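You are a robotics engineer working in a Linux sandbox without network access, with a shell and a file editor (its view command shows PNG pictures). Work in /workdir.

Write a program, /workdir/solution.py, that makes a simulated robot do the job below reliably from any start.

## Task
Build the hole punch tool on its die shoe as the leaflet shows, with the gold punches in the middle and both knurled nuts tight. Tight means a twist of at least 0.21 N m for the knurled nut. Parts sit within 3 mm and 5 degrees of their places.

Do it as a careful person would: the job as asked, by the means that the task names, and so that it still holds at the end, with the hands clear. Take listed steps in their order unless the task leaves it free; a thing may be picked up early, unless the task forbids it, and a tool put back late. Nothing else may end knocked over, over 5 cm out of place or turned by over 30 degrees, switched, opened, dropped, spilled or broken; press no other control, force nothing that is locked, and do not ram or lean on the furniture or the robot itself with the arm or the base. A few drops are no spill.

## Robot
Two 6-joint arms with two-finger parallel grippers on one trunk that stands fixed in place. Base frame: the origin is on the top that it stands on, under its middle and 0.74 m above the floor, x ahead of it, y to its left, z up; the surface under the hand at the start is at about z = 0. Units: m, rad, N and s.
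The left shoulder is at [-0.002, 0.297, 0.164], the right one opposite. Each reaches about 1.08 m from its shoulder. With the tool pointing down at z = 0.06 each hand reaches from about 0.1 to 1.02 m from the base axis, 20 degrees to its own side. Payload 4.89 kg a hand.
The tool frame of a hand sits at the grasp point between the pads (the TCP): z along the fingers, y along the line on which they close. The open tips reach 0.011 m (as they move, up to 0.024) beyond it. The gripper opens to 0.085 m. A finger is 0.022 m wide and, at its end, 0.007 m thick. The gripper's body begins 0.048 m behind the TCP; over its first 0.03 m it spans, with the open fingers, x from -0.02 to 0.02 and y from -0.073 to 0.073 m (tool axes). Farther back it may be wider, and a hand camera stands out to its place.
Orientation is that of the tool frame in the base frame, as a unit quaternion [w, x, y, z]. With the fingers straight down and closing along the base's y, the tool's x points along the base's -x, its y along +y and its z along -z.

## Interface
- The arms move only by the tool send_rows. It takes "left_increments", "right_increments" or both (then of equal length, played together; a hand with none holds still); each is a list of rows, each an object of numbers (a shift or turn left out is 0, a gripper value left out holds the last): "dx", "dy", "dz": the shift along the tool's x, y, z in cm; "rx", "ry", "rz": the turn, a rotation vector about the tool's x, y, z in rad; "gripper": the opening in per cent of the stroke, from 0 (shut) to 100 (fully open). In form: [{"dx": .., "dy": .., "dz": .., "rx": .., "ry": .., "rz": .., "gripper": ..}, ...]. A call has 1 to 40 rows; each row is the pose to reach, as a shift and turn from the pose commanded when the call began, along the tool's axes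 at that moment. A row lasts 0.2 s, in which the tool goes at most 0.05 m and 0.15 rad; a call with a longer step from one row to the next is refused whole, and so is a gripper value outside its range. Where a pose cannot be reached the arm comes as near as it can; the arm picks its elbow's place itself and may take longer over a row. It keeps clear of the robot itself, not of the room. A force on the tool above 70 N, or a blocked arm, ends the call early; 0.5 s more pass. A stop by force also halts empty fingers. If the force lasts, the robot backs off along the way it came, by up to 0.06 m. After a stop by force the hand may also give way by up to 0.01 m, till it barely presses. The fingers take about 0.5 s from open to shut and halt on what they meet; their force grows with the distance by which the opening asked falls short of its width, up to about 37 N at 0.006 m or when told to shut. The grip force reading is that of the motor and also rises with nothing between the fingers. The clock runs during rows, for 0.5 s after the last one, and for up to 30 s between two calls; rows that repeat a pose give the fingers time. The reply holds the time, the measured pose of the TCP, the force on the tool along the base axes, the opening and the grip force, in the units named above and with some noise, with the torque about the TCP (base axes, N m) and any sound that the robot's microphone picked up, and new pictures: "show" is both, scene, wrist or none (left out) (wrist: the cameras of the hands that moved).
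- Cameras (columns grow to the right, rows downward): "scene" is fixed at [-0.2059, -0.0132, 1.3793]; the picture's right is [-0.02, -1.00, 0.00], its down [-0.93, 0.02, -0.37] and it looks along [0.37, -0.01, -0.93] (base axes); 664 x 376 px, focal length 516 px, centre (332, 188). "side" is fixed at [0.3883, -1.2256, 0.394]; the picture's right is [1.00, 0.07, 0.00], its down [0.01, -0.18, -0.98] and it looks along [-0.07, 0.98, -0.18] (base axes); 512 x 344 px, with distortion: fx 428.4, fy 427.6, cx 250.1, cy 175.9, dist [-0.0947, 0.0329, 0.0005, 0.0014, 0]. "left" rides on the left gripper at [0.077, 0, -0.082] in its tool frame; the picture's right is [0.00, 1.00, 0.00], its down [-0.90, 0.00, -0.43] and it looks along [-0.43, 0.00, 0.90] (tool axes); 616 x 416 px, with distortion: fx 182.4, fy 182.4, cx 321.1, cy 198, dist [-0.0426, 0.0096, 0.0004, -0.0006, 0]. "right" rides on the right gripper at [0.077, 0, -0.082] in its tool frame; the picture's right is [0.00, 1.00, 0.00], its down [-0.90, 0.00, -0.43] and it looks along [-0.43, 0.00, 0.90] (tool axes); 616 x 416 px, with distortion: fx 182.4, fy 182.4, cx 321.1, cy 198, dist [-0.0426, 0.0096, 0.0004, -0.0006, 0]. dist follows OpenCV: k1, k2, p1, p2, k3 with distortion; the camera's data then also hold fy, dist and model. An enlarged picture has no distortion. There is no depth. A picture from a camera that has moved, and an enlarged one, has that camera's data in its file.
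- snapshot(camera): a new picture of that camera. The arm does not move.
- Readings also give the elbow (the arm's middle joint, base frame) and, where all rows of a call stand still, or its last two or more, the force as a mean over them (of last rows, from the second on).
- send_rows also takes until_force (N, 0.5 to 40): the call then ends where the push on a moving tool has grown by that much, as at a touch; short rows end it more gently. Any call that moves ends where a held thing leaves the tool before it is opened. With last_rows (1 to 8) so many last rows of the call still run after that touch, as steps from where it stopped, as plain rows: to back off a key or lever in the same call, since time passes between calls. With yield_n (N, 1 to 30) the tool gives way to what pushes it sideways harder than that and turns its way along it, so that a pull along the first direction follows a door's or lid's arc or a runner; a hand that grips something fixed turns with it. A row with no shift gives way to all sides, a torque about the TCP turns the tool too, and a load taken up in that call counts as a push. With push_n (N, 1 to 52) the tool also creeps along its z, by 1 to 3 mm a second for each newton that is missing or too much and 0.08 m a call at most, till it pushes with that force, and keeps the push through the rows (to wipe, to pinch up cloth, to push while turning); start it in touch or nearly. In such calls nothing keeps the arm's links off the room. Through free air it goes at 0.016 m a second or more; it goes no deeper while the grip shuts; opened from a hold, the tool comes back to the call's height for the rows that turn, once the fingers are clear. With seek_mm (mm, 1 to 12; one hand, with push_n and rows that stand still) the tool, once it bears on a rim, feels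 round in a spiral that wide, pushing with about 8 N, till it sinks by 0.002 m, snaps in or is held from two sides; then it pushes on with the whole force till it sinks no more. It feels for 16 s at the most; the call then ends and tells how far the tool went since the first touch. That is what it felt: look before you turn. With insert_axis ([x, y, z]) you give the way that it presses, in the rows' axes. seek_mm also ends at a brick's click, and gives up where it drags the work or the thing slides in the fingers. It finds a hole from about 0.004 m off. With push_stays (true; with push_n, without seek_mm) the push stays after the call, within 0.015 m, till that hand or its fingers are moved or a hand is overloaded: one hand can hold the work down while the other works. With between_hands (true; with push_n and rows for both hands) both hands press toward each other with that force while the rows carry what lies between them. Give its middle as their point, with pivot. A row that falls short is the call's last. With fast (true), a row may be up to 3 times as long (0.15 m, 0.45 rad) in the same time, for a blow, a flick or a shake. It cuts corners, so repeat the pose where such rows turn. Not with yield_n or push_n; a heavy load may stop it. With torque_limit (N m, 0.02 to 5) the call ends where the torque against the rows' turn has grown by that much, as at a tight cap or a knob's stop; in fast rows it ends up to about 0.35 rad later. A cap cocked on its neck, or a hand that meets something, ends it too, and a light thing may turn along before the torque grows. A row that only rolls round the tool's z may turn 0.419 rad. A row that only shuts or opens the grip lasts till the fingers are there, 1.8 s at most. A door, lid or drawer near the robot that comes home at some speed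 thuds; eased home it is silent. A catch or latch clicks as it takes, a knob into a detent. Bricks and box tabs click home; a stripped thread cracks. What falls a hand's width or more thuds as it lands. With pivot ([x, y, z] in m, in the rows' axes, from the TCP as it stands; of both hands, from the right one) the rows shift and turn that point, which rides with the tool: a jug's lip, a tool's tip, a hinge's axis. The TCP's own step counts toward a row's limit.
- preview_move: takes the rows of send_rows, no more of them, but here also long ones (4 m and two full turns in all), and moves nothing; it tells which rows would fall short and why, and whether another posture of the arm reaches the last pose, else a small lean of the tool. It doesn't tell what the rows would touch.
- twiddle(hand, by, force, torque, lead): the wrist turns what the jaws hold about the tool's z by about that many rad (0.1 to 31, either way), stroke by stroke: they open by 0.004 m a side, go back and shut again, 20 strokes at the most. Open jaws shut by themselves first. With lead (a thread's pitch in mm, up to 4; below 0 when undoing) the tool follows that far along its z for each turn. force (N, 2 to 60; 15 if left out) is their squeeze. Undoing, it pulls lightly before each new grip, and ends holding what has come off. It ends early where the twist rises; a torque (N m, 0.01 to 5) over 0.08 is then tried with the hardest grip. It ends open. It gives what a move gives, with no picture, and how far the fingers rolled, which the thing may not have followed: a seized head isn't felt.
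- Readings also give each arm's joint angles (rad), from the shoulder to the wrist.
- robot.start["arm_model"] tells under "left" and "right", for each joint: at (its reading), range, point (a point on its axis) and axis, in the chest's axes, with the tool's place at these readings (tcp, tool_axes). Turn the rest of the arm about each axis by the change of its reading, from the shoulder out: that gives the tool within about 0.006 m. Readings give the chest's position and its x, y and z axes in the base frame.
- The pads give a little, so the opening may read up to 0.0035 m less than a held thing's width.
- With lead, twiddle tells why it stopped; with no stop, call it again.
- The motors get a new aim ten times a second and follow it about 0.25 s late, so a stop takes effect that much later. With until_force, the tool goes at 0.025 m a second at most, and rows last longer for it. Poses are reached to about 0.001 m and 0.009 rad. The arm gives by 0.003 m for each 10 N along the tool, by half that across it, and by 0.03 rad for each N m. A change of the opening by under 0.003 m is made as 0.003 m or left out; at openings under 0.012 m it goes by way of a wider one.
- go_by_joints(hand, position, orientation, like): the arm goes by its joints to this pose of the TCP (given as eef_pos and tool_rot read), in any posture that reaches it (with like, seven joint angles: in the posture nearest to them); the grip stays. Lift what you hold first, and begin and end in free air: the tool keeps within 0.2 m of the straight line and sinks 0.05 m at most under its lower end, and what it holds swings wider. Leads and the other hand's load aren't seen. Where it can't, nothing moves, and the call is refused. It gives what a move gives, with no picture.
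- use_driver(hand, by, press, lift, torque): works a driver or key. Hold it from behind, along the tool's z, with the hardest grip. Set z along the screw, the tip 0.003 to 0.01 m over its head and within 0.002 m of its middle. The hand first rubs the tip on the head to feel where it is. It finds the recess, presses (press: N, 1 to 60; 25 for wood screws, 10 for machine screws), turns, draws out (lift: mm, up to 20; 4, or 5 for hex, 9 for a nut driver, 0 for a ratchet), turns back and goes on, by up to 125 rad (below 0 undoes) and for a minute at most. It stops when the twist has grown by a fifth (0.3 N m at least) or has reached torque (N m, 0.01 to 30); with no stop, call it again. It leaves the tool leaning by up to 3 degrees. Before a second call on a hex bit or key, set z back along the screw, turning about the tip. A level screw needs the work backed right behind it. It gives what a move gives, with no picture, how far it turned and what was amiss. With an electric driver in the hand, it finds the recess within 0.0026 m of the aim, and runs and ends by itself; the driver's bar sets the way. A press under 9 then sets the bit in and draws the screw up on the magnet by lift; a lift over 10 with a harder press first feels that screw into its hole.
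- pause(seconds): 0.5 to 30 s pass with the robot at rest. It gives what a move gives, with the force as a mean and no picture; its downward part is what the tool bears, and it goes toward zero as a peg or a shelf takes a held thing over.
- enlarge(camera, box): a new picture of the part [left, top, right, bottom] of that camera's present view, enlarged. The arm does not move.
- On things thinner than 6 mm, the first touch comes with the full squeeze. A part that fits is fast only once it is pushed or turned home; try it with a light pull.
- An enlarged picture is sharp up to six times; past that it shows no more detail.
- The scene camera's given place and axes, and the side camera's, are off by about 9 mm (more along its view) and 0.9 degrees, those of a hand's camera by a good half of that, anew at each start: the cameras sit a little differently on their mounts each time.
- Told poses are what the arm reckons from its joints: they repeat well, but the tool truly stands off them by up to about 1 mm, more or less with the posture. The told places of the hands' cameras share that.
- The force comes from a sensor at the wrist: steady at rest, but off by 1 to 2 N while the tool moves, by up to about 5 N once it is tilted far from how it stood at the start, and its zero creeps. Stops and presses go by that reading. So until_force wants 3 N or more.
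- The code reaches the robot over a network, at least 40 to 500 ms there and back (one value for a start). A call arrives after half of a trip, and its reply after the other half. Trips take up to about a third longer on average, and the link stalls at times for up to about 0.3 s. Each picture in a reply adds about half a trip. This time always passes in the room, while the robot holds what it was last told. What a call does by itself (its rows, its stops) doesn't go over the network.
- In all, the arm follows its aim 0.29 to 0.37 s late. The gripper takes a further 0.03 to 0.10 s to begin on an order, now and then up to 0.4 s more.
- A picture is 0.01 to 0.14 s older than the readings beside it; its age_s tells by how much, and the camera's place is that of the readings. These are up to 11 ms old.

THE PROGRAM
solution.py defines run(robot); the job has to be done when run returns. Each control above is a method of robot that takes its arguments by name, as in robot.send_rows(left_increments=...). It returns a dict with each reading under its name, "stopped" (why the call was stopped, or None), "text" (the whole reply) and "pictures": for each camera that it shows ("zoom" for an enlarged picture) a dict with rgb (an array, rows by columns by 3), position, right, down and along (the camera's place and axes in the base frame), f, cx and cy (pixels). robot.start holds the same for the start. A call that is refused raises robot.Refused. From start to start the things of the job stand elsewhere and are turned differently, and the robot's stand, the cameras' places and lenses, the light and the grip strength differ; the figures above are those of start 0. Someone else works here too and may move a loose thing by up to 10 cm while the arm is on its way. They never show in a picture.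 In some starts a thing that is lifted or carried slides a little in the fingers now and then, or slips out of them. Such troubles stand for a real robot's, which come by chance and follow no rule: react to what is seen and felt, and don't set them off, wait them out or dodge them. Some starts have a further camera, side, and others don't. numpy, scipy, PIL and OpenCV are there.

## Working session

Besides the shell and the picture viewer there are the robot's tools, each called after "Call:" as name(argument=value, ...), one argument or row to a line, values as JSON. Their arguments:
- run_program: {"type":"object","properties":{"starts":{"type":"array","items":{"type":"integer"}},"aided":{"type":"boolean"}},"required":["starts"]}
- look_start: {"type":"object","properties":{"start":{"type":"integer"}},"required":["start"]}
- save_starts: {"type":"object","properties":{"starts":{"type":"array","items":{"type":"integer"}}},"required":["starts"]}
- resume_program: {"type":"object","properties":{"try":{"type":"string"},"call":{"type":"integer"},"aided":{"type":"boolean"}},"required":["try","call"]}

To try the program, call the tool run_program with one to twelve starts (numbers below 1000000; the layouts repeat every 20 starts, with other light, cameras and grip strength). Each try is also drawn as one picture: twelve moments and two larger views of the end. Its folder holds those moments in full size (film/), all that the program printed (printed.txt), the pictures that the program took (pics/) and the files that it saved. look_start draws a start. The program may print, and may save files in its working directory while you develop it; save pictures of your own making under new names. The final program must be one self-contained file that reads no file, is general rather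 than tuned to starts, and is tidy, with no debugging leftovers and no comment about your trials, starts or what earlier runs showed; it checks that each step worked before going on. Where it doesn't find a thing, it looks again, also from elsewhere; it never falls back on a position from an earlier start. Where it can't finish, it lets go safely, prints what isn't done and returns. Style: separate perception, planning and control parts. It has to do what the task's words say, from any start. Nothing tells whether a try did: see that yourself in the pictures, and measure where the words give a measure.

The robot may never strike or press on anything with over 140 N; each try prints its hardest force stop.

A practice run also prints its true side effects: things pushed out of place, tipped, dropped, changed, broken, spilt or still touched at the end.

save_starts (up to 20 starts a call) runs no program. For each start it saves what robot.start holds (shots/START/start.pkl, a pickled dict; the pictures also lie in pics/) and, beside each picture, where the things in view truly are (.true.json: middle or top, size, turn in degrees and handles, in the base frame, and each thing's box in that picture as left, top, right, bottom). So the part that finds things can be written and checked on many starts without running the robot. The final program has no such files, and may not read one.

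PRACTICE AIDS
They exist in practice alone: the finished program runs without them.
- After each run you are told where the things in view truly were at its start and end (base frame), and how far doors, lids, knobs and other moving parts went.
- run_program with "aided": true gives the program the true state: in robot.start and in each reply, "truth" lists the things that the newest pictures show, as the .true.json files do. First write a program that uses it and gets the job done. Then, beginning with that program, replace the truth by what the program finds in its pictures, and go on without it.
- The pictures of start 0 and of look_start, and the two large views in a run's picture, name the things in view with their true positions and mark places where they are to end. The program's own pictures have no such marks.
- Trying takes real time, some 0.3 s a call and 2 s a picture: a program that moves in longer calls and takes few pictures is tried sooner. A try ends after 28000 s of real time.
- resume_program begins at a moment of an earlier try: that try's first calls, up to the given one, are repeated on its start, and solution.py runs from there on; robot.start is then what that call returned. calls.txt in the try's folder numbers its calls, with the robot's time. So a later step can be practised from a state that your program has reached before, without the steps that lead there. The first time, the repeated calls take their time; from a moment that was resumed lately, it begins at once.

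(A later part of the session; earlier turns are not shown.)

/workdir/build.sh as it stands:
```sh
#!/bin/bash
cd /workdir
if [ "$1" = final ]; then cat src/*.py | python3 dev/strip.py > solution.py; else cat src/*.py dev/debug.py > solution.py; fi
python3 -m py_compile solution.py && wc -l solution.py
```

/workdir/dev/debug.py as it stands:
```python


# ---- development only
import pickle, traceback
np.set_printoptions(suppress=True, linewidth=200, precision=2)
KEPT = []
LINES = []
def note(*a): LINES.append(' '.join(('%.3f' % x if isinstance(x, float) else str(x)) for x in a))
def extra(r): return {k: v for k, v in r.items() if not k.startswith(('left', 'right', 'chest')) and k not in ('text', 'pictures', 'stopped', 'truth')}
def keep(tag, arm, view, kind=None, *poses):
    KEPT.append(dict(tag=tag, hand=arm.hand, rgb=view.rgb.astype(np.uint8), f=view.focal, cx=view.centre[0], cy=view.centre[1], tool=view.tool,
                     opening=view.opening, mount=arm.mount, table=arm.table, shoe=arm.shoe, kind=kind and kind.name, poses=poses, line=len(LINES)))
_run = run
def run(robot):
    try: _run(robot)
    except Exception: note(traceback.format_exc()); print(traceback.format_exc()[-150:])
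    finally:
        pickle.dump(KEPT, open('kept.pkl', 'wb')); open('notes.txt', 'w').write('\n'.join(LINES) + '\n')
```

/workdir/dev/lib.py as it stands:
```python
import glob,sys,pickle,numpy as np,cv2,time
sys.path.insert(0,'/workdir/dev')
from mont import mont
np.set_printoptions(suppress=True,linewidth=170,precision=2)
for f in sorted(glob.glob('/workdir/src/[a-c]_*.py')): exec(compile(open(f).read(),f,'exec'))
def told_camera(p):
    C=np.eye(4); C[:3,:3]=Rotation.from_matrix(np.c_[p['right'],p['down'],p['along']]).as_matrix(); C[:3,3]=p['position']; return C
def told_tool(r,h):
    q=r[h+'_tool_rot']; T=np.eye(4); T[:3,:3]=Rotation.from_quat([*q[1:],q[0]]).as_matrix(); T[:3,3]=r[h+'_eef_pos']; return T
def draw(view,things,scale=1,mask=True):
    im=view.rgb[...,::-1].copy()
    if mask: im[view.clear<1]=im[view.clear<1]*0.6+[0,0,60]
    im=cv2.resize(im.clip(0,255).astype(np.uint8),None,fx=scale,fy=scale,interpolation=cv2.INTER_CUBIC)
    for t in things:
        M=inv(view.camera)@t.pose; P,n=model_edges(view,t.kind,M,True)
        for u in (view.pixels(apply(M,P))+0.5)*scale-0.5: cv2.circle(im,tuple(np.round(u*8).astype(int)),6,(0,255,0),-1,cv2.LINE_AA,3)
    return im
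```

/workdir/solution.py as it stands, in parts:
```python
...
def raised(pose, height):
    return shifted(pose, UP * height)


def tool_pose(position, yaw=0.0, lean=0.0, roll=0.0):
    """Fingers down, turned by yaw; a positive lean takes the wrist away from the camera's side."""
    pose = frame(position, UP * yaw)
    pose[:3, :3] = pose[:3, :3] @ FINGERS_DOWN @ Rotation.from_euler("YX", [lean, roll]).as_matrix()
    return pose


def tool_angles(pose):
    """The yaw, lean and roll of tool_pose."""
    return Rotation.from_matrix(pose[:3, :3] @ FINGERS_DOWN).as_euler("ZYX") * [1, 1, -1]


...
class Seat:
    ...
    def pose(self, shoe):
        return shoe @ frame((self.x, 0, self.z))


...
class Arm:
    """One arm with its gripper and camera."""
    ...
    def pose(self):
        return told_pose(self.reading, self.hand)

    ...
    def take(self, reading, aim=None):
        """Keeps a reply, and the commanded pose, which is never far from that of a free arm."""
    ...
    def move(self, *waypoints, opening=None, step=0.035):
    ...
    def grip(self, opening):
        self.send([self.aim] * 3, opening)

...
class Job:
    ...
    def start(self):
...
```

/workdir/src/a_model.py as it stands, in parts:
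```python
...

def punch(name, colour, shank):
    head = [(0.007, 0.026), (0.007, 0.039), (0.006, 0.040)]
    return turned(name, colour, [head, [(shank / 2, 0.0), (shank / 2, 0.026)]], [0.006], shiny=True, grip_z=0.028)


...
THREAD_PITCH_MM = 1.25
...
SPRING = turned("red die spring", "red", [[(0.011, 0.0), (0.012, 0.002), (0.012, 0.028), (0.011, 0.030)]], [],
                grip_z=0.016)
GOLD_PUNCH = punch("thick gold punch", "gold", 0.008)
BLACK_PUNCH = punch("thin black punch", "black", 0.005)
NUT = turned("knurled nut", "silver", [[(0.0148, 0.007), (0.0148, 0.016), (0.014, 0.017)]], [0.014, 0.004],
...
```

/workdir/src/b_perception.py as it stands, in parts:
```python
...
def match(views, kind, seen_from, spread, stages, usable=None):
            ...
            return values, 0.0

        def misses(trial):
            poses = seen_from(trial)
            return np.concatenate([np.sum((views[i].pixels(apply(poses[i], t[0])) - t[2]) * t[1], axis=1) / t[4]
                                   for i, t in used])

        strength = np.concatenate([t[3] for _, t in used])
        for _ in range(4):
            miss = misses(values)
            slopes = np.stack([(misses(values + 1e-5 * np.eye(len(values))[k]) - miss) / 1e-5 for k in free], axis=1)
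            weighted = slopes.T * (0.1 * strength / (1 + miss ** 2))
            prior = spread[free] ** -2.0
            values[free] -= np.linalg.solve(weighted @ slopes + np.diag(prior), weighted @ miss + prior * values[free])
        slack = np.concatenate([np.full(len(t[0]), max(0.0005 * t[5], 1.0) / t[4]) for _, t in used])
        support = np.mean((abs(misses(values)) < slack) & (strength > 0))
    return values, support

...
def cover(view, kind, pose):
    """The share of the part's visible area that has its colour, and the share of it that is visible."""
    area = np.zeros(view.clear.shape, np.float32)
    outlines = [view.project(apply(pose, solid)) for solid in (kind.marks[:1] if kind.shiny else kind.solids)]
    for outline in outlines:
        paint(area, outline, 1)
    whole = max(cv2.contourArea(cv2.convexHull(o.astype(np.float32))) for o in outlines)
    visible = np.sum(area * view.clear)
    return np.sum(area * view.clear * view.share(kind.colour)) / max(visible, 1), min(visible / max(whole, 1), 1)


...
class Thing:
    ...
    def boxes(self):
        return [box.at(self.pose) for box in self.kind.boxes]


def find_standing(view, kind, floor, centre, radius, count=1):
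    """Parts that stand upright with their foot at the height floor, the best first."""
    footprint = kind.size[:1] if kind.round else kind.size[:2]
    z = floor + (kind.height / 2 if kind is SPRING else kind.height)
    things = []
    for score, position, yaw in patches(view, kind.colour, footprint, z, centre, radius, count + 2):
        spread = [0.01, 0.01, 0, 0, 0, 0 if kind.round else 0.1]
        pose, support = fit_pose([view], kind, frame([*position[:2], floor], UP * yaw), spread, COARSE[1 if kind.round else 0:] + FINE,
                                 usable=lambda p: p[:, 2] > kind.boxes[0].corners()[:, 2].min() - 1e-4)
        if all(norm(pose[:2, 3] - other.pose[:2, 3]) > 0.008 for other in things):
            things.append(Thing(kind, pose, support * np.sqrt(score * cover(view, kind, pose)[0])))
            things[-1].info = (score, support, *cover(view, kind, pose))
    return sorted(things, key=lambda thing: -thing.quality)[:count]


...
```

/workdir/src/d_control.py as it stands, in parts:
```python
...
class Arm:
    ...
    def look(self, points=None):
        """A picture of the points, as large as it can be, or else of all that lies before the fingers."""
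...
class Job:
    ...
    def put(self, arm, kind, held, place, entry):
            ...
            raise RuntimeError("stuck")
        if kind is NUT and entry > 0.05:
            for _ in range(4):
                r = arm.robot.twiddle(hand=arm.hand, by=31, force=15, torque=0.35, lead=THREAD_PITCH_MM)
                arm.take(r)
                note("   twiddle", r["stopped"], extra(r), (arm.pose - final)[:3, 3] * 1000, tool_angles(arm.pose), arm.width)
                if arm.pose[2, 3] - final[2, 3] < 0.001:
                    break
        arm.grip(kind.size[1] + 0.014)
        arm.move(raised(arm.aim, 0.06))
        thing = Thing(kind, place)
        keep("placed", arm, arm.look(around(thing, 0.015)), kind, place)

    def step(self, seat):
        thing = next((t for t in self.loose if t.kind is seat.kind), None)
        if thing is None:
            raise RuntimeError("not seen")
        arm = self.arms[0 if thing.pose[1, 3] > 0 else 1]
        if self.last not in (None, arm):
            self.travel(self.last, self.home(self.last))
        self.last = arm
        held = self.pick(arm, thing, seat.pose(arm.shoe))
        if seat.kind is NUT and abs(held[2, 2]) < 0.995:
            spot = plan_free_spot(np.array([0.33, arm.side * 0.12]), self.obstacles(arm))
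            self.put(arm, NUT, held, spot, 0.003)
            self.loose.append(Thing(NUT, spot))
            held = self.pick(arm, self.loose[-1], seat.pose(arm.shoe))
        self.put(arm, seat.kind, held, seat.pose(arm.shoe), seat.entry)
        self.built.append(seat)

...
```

```bash
cd /workdir && grep -v survey runs/014_start1/notes.txt | cut -c1-330 | tail -n +46 | grep -v -e closed -e lifted -e gripped -e '  open' ; python3 dev/show.py 014 list
```

```text
   over shift [-0.59  0.54 -0.5 ] turn [-4.86 -7.68  0.  ] sup 1.00 w 14.0 F [ 0.1 -0.4  0. ] [0.08, 0.02, 0.01]
   off [ 0.01 -0.01 -0.2 ] [ 5.65 -2.83 -1.41]
   down: left -0.3 [-0.09  0.59] [-0.2 -0.4  0.5] [0.09, 0.01, 0.02] stopped in row 18 (right 
left gold punch 286.500
SETBACK gone [ 0.36 -0.13  0.12] 0.038 {'clock': 290.0}
left gold punch 297.300
   grasp 0 [ 1.57  0.   -0.  ] 0.038 moved 8.6 [0.93 0.97 0.99 1.  ]
   grasp 0 [ 1.57  0.   -0.  ] 0.038 moved 0.1 [0.93 0.92 0.99 1.  ]
   over shift [-0.22  0.21 -0.11] turn [-0.23 -3.52 -0.03] sup 1.00 w 14.0 F [ 0.5 -1.3  0. ] [0.19, 0.08, 0.02]
   off [ 0.57  0.16 -0.1 ] [-5.66  2.83  2.84]
   down: left 0.1 [0.47 0.06] [ 0.5 -0.5  1.5] [0.11, 0.08, 0.01] stopped in row 18 (right 
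right black punch 327.500
   grasp 0 [ 1.57  0.   -0.  ] 0.038 moved 1.2 [0.93 0.85 0.99 1.  ]
   over shift [-0.21  0.48 -0.14] turn [-2.9  -1.42  0.07] sup 0.95 w 14.0 F [ 0.1 -0.6  0.3] [0.1, 0.05, 0.02]
   off [0.3  0.38 0.3 ] [0.   0.   2.83]
   down: left 0.1 [0.4  0.38] [ 0.6 -0.5  1.2] [0.09, 0.1, 0.03] stopped in row 18 (right 
left black punch 354.200
   grasp 0 [ 1.57  0.   -0.  ] 0.038 moved 1.4 [0.93 0.88 0.99 1.  ]
   over shift [-0.4   0.47 -0.23] turn [-3.28 -2.09  0.  ] sup 0.99 w 14.0 F [ 0.5 -0.6  0.2] [0.11, 0.08, 0.03]
   off [0.65 0.01 0.5 ] [-0.   -0.   -7.07]
   down: left -0.1 [ 0.75 -0.19] [ 0.1 -0.4  1.1] [0.09, 0.03, 0.03] stopped in row 18 (right 
head plate 389.000
   grasp 0 [-1.43  0.   -0.  ] 0.060 moved 1.0 [0.95 0.98 0.97 1.  ]
   over shift [0.11 0.14 3.5 ] turn [ 1.01 -4.82 -1.57] sup 0.99 w 36.0 F [ 0.3  0.3 -1.2] [-0.05, 0.06, 0.01]
   off [ 0.4  -0.25  0.21] [-0.87 -0.69  4.27]
   down: left 0.8 [ 0.3  -0.65] [0.3 0.  1.2] [-0.26, 0.01, 0.04] stopped in row 15 (left h
right nut 425.400
   grasp 0 [1.57 0.35 0.  ] 0.054 moved 1.5 [0.84 0.88 0.88 1.  ]
   over shift [ 0.72  0.21 -2.22] turn [ -0.48 -65.58  -0.35] sup 0.91 w 30.0 F [-0.7 -0.3 -1.5] [0.01, -0.09, 0.05]
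   off [ 0.11 -0.47 -0.1 ] [-0.   -0.    5.67]
   down: left -0.1 [ 0.21 -0.27] [ 0.2 -0.3  1.2] [0.07, 0.06, 0.03] stopped in row 7 (right h
   grasp 0 [ 1.57  0.   -0.  ] 0.054 moved 0.5 [0.88 0.92 0.9  1.  ]
   over shift [-0.03  0.29 -0.96] turn [ -0.17 -59.15  -0.12] sup 0.89 w 30.0 F [ 0.5 -0.4 -0.5] [0.06, 0.09, 0.03]
   off [ 0.14 -0.09  0.6 ] [ 0.   -0.    2.83]
   down: left 8.2 [-0.26  0.11] [0.4 0.1 0.7] [0.0, 0.09, 0.03] stopped in row 6 (right h
   twiddle None {'clock': 557.2, 'fingers rolled': 19.199, 'strokes': 7} [-0.06 -0.39  4.2 ] [-1.92 -0.01 -0.  ] 0.045
   twiddle None {'clock': 621.1, 'fingers rolled': 15.708, 'strokes': 6} [ 0.14 -0.69  0.7 ] [-1.91 -0.02  0.  ] 0.044
left nut 624.200
   grasp 2 [ 1.05  0.2  -0.  ] 0.054 moved 2.2 [0.82 0.87 0.87 1.  ]
   over shift [ 0.46  0.26 -1.46] turn [ -0.36 -66.95   0.16] sup 0.89 w 30.0 F [-0.1 -0.6 -0.5] [0.09, 0.0, 0.04]
   off [ 0.65 -0.48  0.3 ] [ 2.74 -0.05 -7.59]
   down: left 0.1 [ 0.15 -0.18] [ 0.4 -0.9  0.9] [0.12, 0.07, 0.03] stopped in row 7 (right h
   grasp 0 [ 1.57  0.   -0.  ] 0.054 moved 0.4 [0.88 0.91 0.9  1.  ]
   over shift [-0.32  0.26 -0.57] turn [ -0.45 -63.69  -0.02] sup 0.87 w 30.0 F [ 0.4 -0.9  0. ] [0.15, 0.1, 0.04]
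   off [-0.22  0.3   0.6 ] [-0.   -2.83  1.41]
   down: left 8.3 [0.28 0.4 ] [ 0.2 -0.4  0.7] [0.09, -0.01, 0.04] stopped in row 7 (right h
   twiddle None {'clock': 746.1, 'fingers rolled': 19.024, 'strokes': 7} [ 0.28 -1.2   4.3 ] [-1.74 -0.01  0.  ] 0.045
   twiddle None {'clock': 810.1, 'fingers rolled': 15.708, 'strokes': 6} [ 0.68 -0.2   2.1 ] [-1.73 -0.    0.01] 0.046
   twiddle None {'clock': 874.2, 'fingers rolled': 10.943, 'strokes': 6} [ 0.88 -0.6   0.5 ] [-0.11  0.01 -0.  ] 0.044
[(0, 'shoe', 'die shoe'), (1, 'survey', ''), (2, 'shoe', 'die shoe'), (3, 'survey', ''), (4, 'hover', 'die plate'), (5, 'open', 'die plate'), (6, 'closed', 'die plate'), (7, 'lifted', 'die plate'), (8, 'over', 'die plate'), (9, 'placed', 'die plate'), (10, 'hover', 'ie spring'), (11, 'open', 'ie spring'), (12, 'closed', 'ie spring'), (13, 'lifted', 'ie spring'), (14, 'over', 'ie spring'), (15, 'placed', 'ie spring'), (16, 'hover', 'ie spring'), (17, 'open', 'ie spring'), (18, 'closed', 'ie spring'), (19, 'lifted', 'ie spring'), (20, 'over', 'ie spring'), (21, 'placed', 'ie spring'), (22, 'hover', 'ide plate'), (23, 'open', 'ide plate'), (24, 'closed', 'ide plate'), (25, 'lifted', 'ide plate'), (26, 'over', 'ide plate'), (27, 'placed', 'ide plate'), (28, 'hover', 'old punch'), (29, 'setback', ''), (30, 'survey', ''), (31, 'hover', 'old punch'), (32, 'open', 'old punch'), (33, 'closed', 'old punch'), (34, 'lifted', 'old punch'), (35, 'over', 'old punch'), (36, 'placed', 'old punch'), (37, 'hover', 'old punch'), (38, 'setback', ''), (39, 'survey', ''), (40, 'hover', 'old punch'), (41, 'hover', 'old punch'), (42, 'open', 'old punch'), (43, 'closed', 'old punch'), (44, 'lifted', 'old punch'), (45, 'over', 'old punch'), (46, 'placed', 'old punch'), (47, 'hover', 'ack punch'), (48, 'open',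 'ack punch'), (49, 'closed', 'ack punch'), (50, 'lifted', 'ack punch'), (51, 'over', 'ack punch'), (52, 'placed', 'ack punch'), (53, 'hover', 'ack punch'), (54, 'open', 'ack punch'), (55, 'closed', 'ack punch'), (56, 'lifted', 'ack punch'), (57, 'over', 'ack punch'), (58, 'placed', 'ack punch'), (59, 'hover', 'ead plate'), (60, 'open', 'ead plate'), (61, 'closed', 'ead plate'), (62, 'lifted', 'ead plate'), (63, 'over', 'ead plate'), (64, 'placed', 'ead plate'), (65, 'hover', 'urled nut'), (66, 'open', 'urled nut'), (67, 'closed', 'urled nut'), (68, 'lifted', 'urled nut'), (69, 'over', 'urled nut'), (70, 'placed', 'urled nut'), (71, 'hover', 'urled nut'), (72, 'open', 'urled nut'), (73, 'closed', 'urled nut'), (74, 'lifted', 'urled nut'), (75, 'over', 'urled nut'), (76, 'placed', 'urled nut'), (77, 'hover', 'urled nut'), (78, 'open', 'urled nut'), (79, 'closed', 'urled nut'), (80, 'lifted', 'urled nut'), (81, 'over', 'urled nut'), (82, 'placed', 'urled nut'), (83, 'hover', 'urled nut'), (84, 'open', 'urled nut'), (85, 'closed', 'urled nut'), (86, 'lifted', 'urled nut'), (87, 'over', 'urled nut'), (88, 'placed', 'urled nut')]
```

View /workdir/runs/014_start1/film.png

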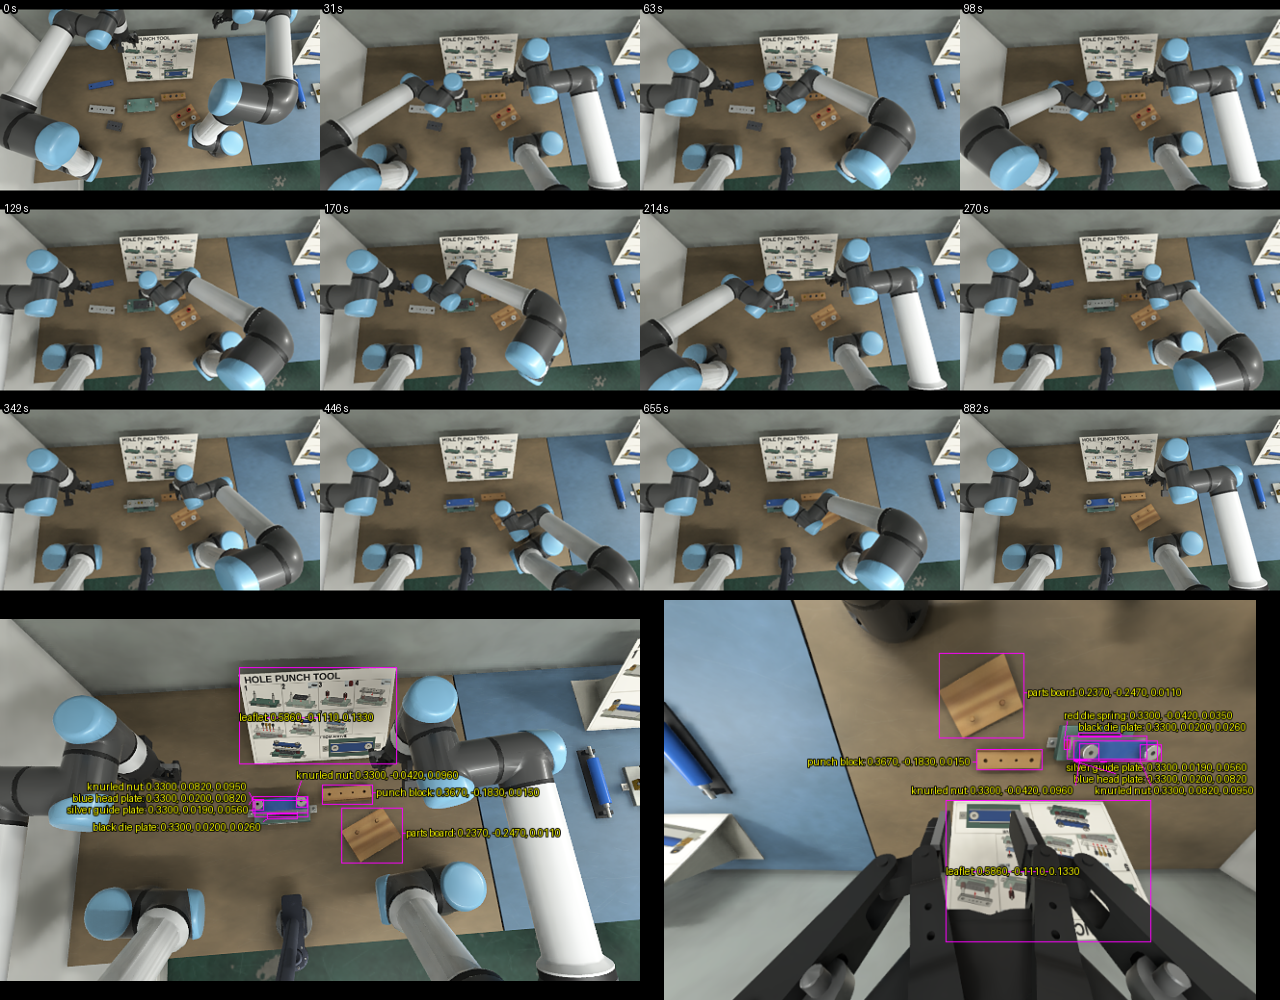

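```bash
cd /workdir && python3 dev/show.py 014 28,37,40,62,63,64,69,75,76; tail -n 9 runs/014_start1/calls.txt; cat > /tmp/exp.py <<'E'
def run(robot):
    robot.start["pictures"].update(robot.snapshot(camera="right")["pictures"]); arm=Arm(robot,"right")
    print(arm.pose[:3,3]*1000)
    for i in range(3):
        r=robot.twiddle(hand='right',by=31,force=15,torque=0.35,lead=1.25); arm.take(r)
        print(r['stopped'],extra(r),arm.pose[:3,3]*1000,tool_angles(arm.pose),r['right_joint angles'],r['right_ft_torque'])
        if i==0: print(r['text'])
    arm.grip(0); print(arm.width,arm.reading['right_grip_force'])
    for k in range(2):
        r=robot.send_rows(right_increments=[{'rz':0.01*i} for i in range(1,21)],torque_limit=0.3); arm.take(r)
        print(r['stopped'],extra(r),tool_angles(arm.pose)*1000,r['right_ft_torque'])
        r=robot.pause(seconds=0.5); print(r['right_ft_torque'])
    arm.grip(0.045); arm.move(raised(arm.aim,0.06))
E
cat src/*.py dev/debug.py /tmp/exp.py > solution.py
```

```text
319 677.2 s send_rows
320 679.4 s send_rows
321 746.1 s twiddle
322 810.1 s twiddle
323 874.2 s twiddle
324 875.7 s send_rows
325 877.2 s send_rows
326 877.5 s enlarge
327 881.9 s send_rows
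```

View /workdir/pics/m.png

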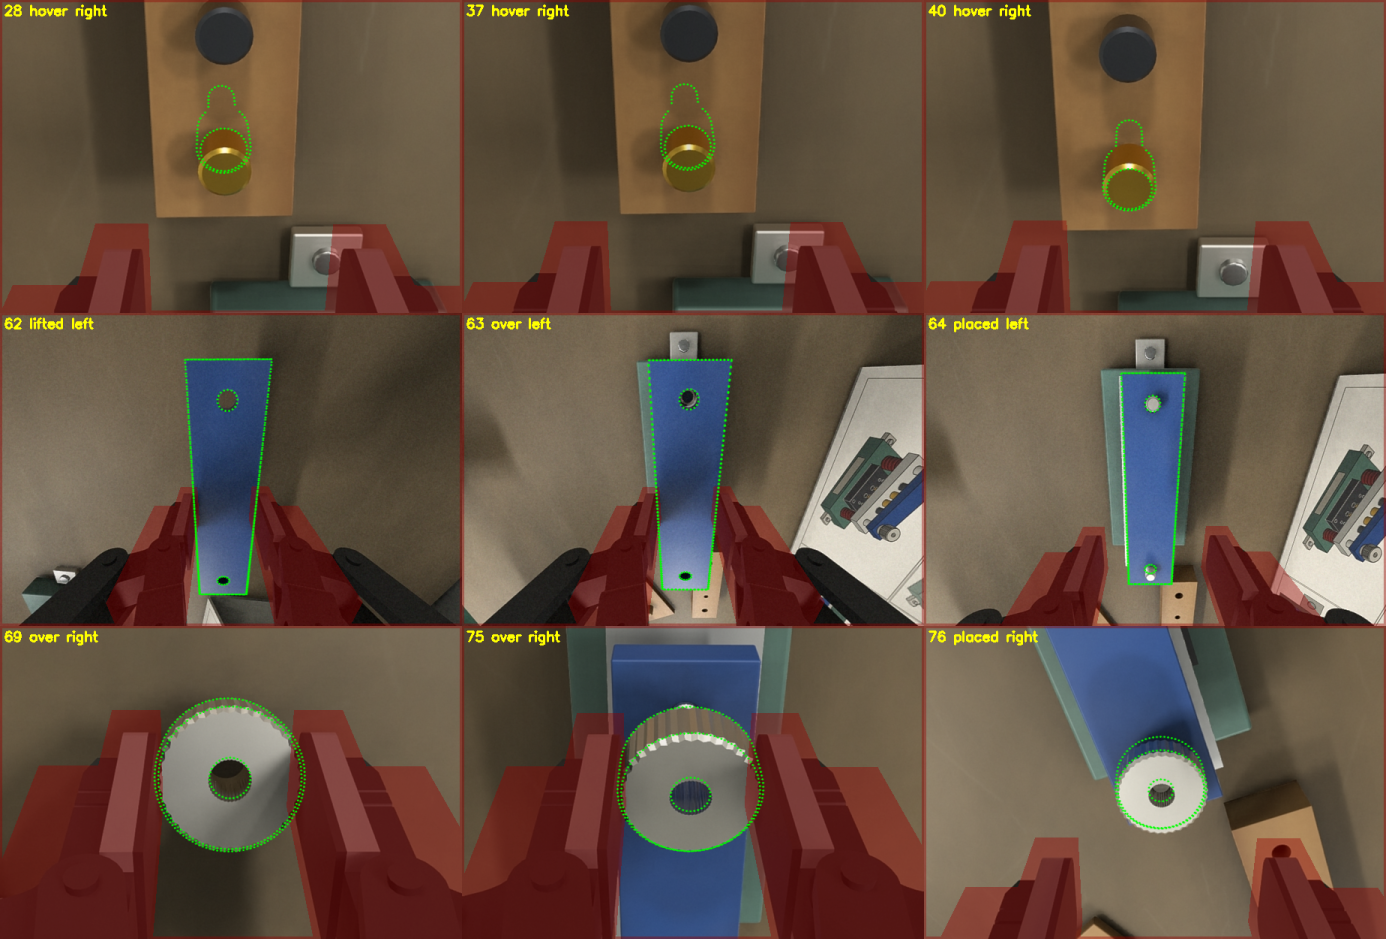

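Call:
resume_program(
  try="014_start1",
  call=323,
)

```text
start 1: the program ran to its end; ended at 1100 s after 11 calls; force stops 0; side effects: none; picture: runs/015_start1/film.png
truly, at the start (base frame, m): black die plate middle [0.215, 0.185, 0.006], turned -106.0 degrees; silver guide plate middle [0.32, 0.259, 0.006], turned -99.0 degrees; blue head plate middle [0.486, 0.267, 0.005], turned -82.0 degrees; thin black punch middle [0.367, -0.165, 0.024], turned -89.0 degrees; thick gold punch middle [0.367, -0.237, 0.024], turned -89.0 degrees; thick gold punch middle [0.366, -0.129, 0.024], turned -89.0 degrees; thin black punch middle [0.367, -0.201, 0.024], turned -89.0 degrees; red die spring middle [0.244, -0.203, 0.023], turned -64.0 degrees; red die spring middle [0.276, -0.267, 0.023], turned -64.0 degrees; knurled nut middle [0.195, -0.227, 0.017], turned -64.0 degrees; knurled nut middle [0.227, -0.291, 0.017], turned -64.0 degrees; leaflet middle [0.586, -0.111, 0.133], turned -91.0 degrees; punch block middle [0.367, -0.183, 0.015], turned -89.0 degrees
truly, at the end (base frame, m): black die plate middle [0.33, 0.02, 0.026], turned -90.0 degrees; silver guide plate middle [0.33, 0.019, 0.056], turned -90.0 degrees; blue head plate middle [0.33, 0.02, 0.082], turned -90.0 degrees; thin black punch middle [0.33, 0.048, 0.056], turned -89.0 degrees; thick gold punch middle [0.33, 0.01, 0.056], turned -89.0 degrees; thick gold punch middle [0.33, 0.029, 0.056], turned -89.0 degrees; thin black punch middle [0.33, -0.009, 0.056], turned -89.0 degrees; red die spring middle [0.33, -0.042, 0.035], turned -68.0 degrees; red die spring middle [0.33, 0.082, 0.035], turned -68.0 degrees; knurled nut middle [0.33, 0.082, 0.095],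 turned -58.0 degrees; knurled nut middle [0.33, -0.042, 0.096], turned 86.0 degrees; punch block middle [0.367, -0.183, 0.015], turned -89.0 degrees; leaflet middle [0.586, -0.111, 0.133], turned -91.0 degrees; parts board middle [0.237, -0.247, 0.011], turned -64.0 degrees
[330.3  82.  115.1]
None {'clock': 945.4, 'fingers rolled': 9.041, 'strokes': 9} [329.6  81.6 113.4] [ 0.3   0.01 -0.  ] [0.836, 0.302, 0.0, 1.843, 2.136, 1.56, 0.541] [0.09, 0.11, 0.02]
clock: 945.4
left_eef_pos: [0.331, 0.2607, 0.3393]
left_tool_rot: [-0.002, 0.001, 1.0, -0.003]
left_contact_force: [0.3, -0.4, 0.2]
left_mean force: [0.2, -0.4, 0.34]
left_ft_torque: [0.04, 0.03, 0.03]
left_width: 0.0504
left_grip_force: 0.1
left_joint angles: [0.086, -0.503, 0.0, 1.958, 1.45, 1.566, 0.084]
left_elbow: [-0.1451, 0.4311, 0.5361]
right_eef_pos: [0.3296, 0.0816, 0.1134]
right_tool_rot: [-0.007, -0.147, 0.989, 0.001]
right_contact_force: [0.6, -0.7, -0.1]
right_mean force: [0.4, -0.78, 0.01]
right_ft_torque: [0.09, 0.11, 0.02]
right_width: 0.0448
right_grip_force: 0.0
right_joint angles: [0.836, 0.302, 0.0, 1.843, 2.136, 1.56, 0.541]
right_elbow: [0.1401, -0.321, 0.57]
chest position: [0.0001, -0.0001, 0.164]
chest axes: [[1.0, 0.0, 0.0], [0.0, 1.0, 0.0], [0.0, 0.0, 1.0]]
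fingers rolled: 9.041
strokes: 9
None {'clock': 1013.9, 'fingers rolled': 14.661, 'strokes': 8} [329.8  81.3 111.3] [-1.8  -0.    0.01] [0.836, 0.305, 0.0, 1.847, 2.143, 1.564, 2.637] [0.1, 0.11, 0.01]
the twist at the wrist rose to the torque asked for {'clock': 1081.3, 'fingers rolled': 11.851, 'strokes': 6} [329.9  81.6 110.3] [-1.49  0.01  0.01] [0.836, 0.305, 0.0, 1.852, 2.154, 1.562, 2.323] [0.16, 0.13, 0.01]
0.03 22.5
None {'clock': 1088.8} [-1686.83     3.83     7.3 ] [0.18, 0.12, 0.06]
[0.15, 0.07, 0.03]
stopped in row 18 (right hand): the torque grew by the amount asked; the commanded pose is now the measured one {'clock': 1095.8, 'stopped in row 18 (right hand)': 'the torque grew by the amount asked; the commanded pose is now the measured one'} [-1843.       2.03     5.98] [0.22, 0.3, 0.03]
[0.02, -0.01, 0.11]
```

```bash
cd /workdir && cat > /tmp/exp.py <<'E'
def run(robot):
    robot.start["pictures"].update(robot.snapshot(camera="right")["pictures"]); arm=Arm(robot,"right")
    def nut():
        return [(t['centre'][2],t['yaw']) for t in robot.snapshot(camera='right')['truth'] if t['name']=='knurled nut' and t['centre'][1]>0.05]
    print(arm.pose[:3,3]*1000,nut())
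    def turn(by,lim,step):
        y=tool_angles(arm.aim)[0]; n=int(round(by/step))
        r=robot.send_rows(right_increments=[{'rz':step*i,'dz':0.125*step*i/6.283} for i in range(1,n+1)],torque_limit=lim); arm.take(r)
        print('lim',lim,'step',step,'STOP' if r['stopped'] else '-','rolled %.1f'%np.degrees((y-tool_angles(arm.pose)[0]+1)%(2*np.pi)-1),r['right_ft_torque'],r['right_contact_force'],r['right_width'],nut())
        return r['stopped']
    for k in range(4):
        arm.move(tool_pose(arm.aim[:3,3],1.9),opening=0.045); arm.grip(0)
        if turn(3.6,0.1,0.1): break
    for lim,step in ((0.1,0.01),(0.15,0.01),(0.2,0.01),(0.25,0.01),(0.3,0.01),(0.2,0.03),(0.25,0.03),(0.3,0.03),(0.4,0.03)):
        arm.move(tool_pose(arm.aim[:3,3],1.5),opening=0.045) if 0 else None
        turn(0.3,lim,step)
    arm.grip(0.045); arm.move(raised(arm.aim,0.06))
E
cat src/*.py dev/debug.py /tmp/exp.py > solution.py
```

```text
(no output)
```

Call:
resume_program(
  try="014_start1",
  call=322,
  aided=true,
)

```text
start 1: the program ran to its end; ended at 855 s after 26 calls; force stops 0; side effects: none; picture: runs/016_start1/film.png
truly, at the start (base frame, m): black die plate middle [0.215, 0.185, 0.006], turned -106.0 degrees; silver guide plate middle [0.32, 0.259, 0.006], turned -99.0 degrees; blue head plate middle [0.486, 0.267, 0.005], turned -82.0 degrees; thin black punch middle [0.367, -0.165, 0.024], turned -89.0 degrees; thick gold punch middle [0.367, -0.237, 0.024], turned -89.0 degrees; thick gold punch middle [0.366, -0.129, 0.024], turned -89.0 degrees; thin black punch middle [0.367, -0.201, 0.024], turned -89.0 degrees; red die spring middle [0.244, -0.203, 0.023], turned -64.0 degrees; red die spring middle [0.276, -0.267, 0.023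], turned -64.0 degrees; knurled nut middle [0.195, -0.227, 0.017], turned -64.0 degrees; knurled nut middle [0.227, -0.291, 0.017], turned -64.0 degrees; leaflet middle [0.586, -0.111, 0.133], turned -91.0 degrees; punch block middle [0.367, -0.183, 0.015], turned -89.0 degrees
truly, at the end (base frame, m): black die plate middle [0.33, 0.02, 0.026], turned -90.0 degrees; silver guide plate middle [0.33, 0.019, 0.056], turned -90.0 degrees; blue head plate middle [0.33, 0.02, 0.082], turned -90.0 degrees; thin black punch middle [0.33, 0.048, 0.056], turned -89.0 degrees; thick gold punch middle [0.33, 0.01, 0.056], turned -89.0 degrees; thick gold punch middle [0.33, 0.029, 0.056], turned -89.0 degrees; thin black punch middle [0.33, -0.009, 0.056], turned -89.0 degrees; red die spring middle [0.33, -0.042, 0.035], turned -68.0 degrees; red die spring middle [0.33, 0.082, 0.035], turned -68.0 degrees; knurled nut middle [0.33, 0.082, 0.095], turned -51.0 degrees; knurled nut middle [0.33, -0.042, 0.096], turned 86.0 degrees; punch block middle [0.367, -0.183, 0.015], turned -89.0 degrees; leaflet middle [0.586, -0.111, 0.133], turned -91.0 degrees; parts board middle [0.237, -0.247, 0.011], turned -64.0 degrees
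[330.2  82.5 116.7] [(0.096, 126.0)]
lim 0.1 step 0.1 STOP rolled 162.4 [0.07, 0.06, -0.08] [0.8, -0.7, 0.0] 0.0288 [(0.095, -38.0)]
lim 0.1 step 0.01 STOP rolled 0.4 [0.07, 0.14, -0.08] [0.6, -0.4, -0.2] 0.0288 [(0.095, -38.0)]
lim 0.15 step 0.01 STOP rolled 1.8 [0.16, 0.14, 0.01] [0.3, -1.2, 0.7] 0.0288 [(0.095, -40.0)]
lim 0.2 step 0.01 STOP rolled 5.4 [0.04, 0.06, -0.14] [0.0, -0.2, 0.5] 0.0291 [(0.095, -45.0)]
lim 0.25 step 0.01 STOP rolled 1.0 [0.13, 0.11, 0.02] [-0.2, -0.8, 0.6] 0.0291 [(0.095, -46.0)]
lim 0.3 step 0.01 STOP rolled 2.9 [0.03, 0.12, -0.1] [0.5, -0.2, 0.4] 0.0291 [(0.095, -49.0)]
lim 0.2 step 0.03 STOP rolled 0.6 [0.11, 0.13, -0.13] [0.6, -0.8, 0.7] 0.0291 [(0.095, -50.0)]
lim 0.25 step 0.03 STOP rolled 0.7 [0.16, 0.12, -0.1] [0.7, -0.9, 0.6] 0.0291 [(0.095, -50.0)]
lim 0.3 step 0.03 STOP rolled 0.8 [0.15, 0.12, -0.11] [0.6, -1.2, 0.5] 0.0291 [(0.095, -51.0)]
lim 0.4 step 0.03 - rolled 16.5 [0.05, 0.1, 0.16] [0.6, -0.3, 0.5] 0.03 [(0.095, -51.0)]
```

```bash
cd /workdir
python3 - <<'E'
s=open('src/a_model.py').read()
s=s.replace("[0.006], shiny=True, grip_z=0.028)","[0.006], shiny=shiny, grip_z=0.028)").replace("def punch(name, colour, shank):","def punch(name, colour, shank, shiny):")
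s=s.replace('"gold", 0.008)','"gold", 0.008, shiny=False)').replace('"black", 0.005)','"black", 0.005, shiny=True)')
open('src/a_model.py','w').write(s)
s=open('src/b_perception.py').read()
s=s.replace("z = floor + (kind.height / 2 if kind is SPRING else kind.height)","z = floor + (kind.boxes[0].pose[2, 3] if kind.round and not kind.shiny else kind.height)")
s=s.replace("for solid in (kind.marks[:1] if kind.shiny else kind.solids)]","for solid in (kind.marks if kind.shiny else kind.solids)[:1]]")
open('src/b_perception.py','w').write(s)
s=open('src/d_control.py').read()
i=s.index("            for _ in range(4):\n                r = arm.robot.twiddle"); j=s.index("        arm.grip(kind.size[1] + 0.014)")
s=s[:i]+'''            for _ in range(6):
                left = arm.pose[2, 3] - final[2, 3]
                r = arm.robot.twiddle(hand=arm.hand, by=float(np.clip((left + 0.001) * 1000 / THREAD_PITCH_MM * 2 * np.pi, 4, 31)), force=15, torque=0.28, lead=THREAD_PITCH_MM)
                arm.take(r)
                note("   twiddle", r["stopped"], extra(r), (arm.pose - final)[:3, 3] * 1000, tool_angles(arm.pose), arm.width)
                if r["stopped"]:
                    break
'''+s[j:]
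s=s.replace('''            raise RuntimeError("not seen")''','''            keep("lost", self.arms[1], self.arms[1].look())
            raise RuntimeError("not seen")''')
open('src/d_control.py','w').write(s)
E
./build.sh
```

```text
1001 solution.py
```

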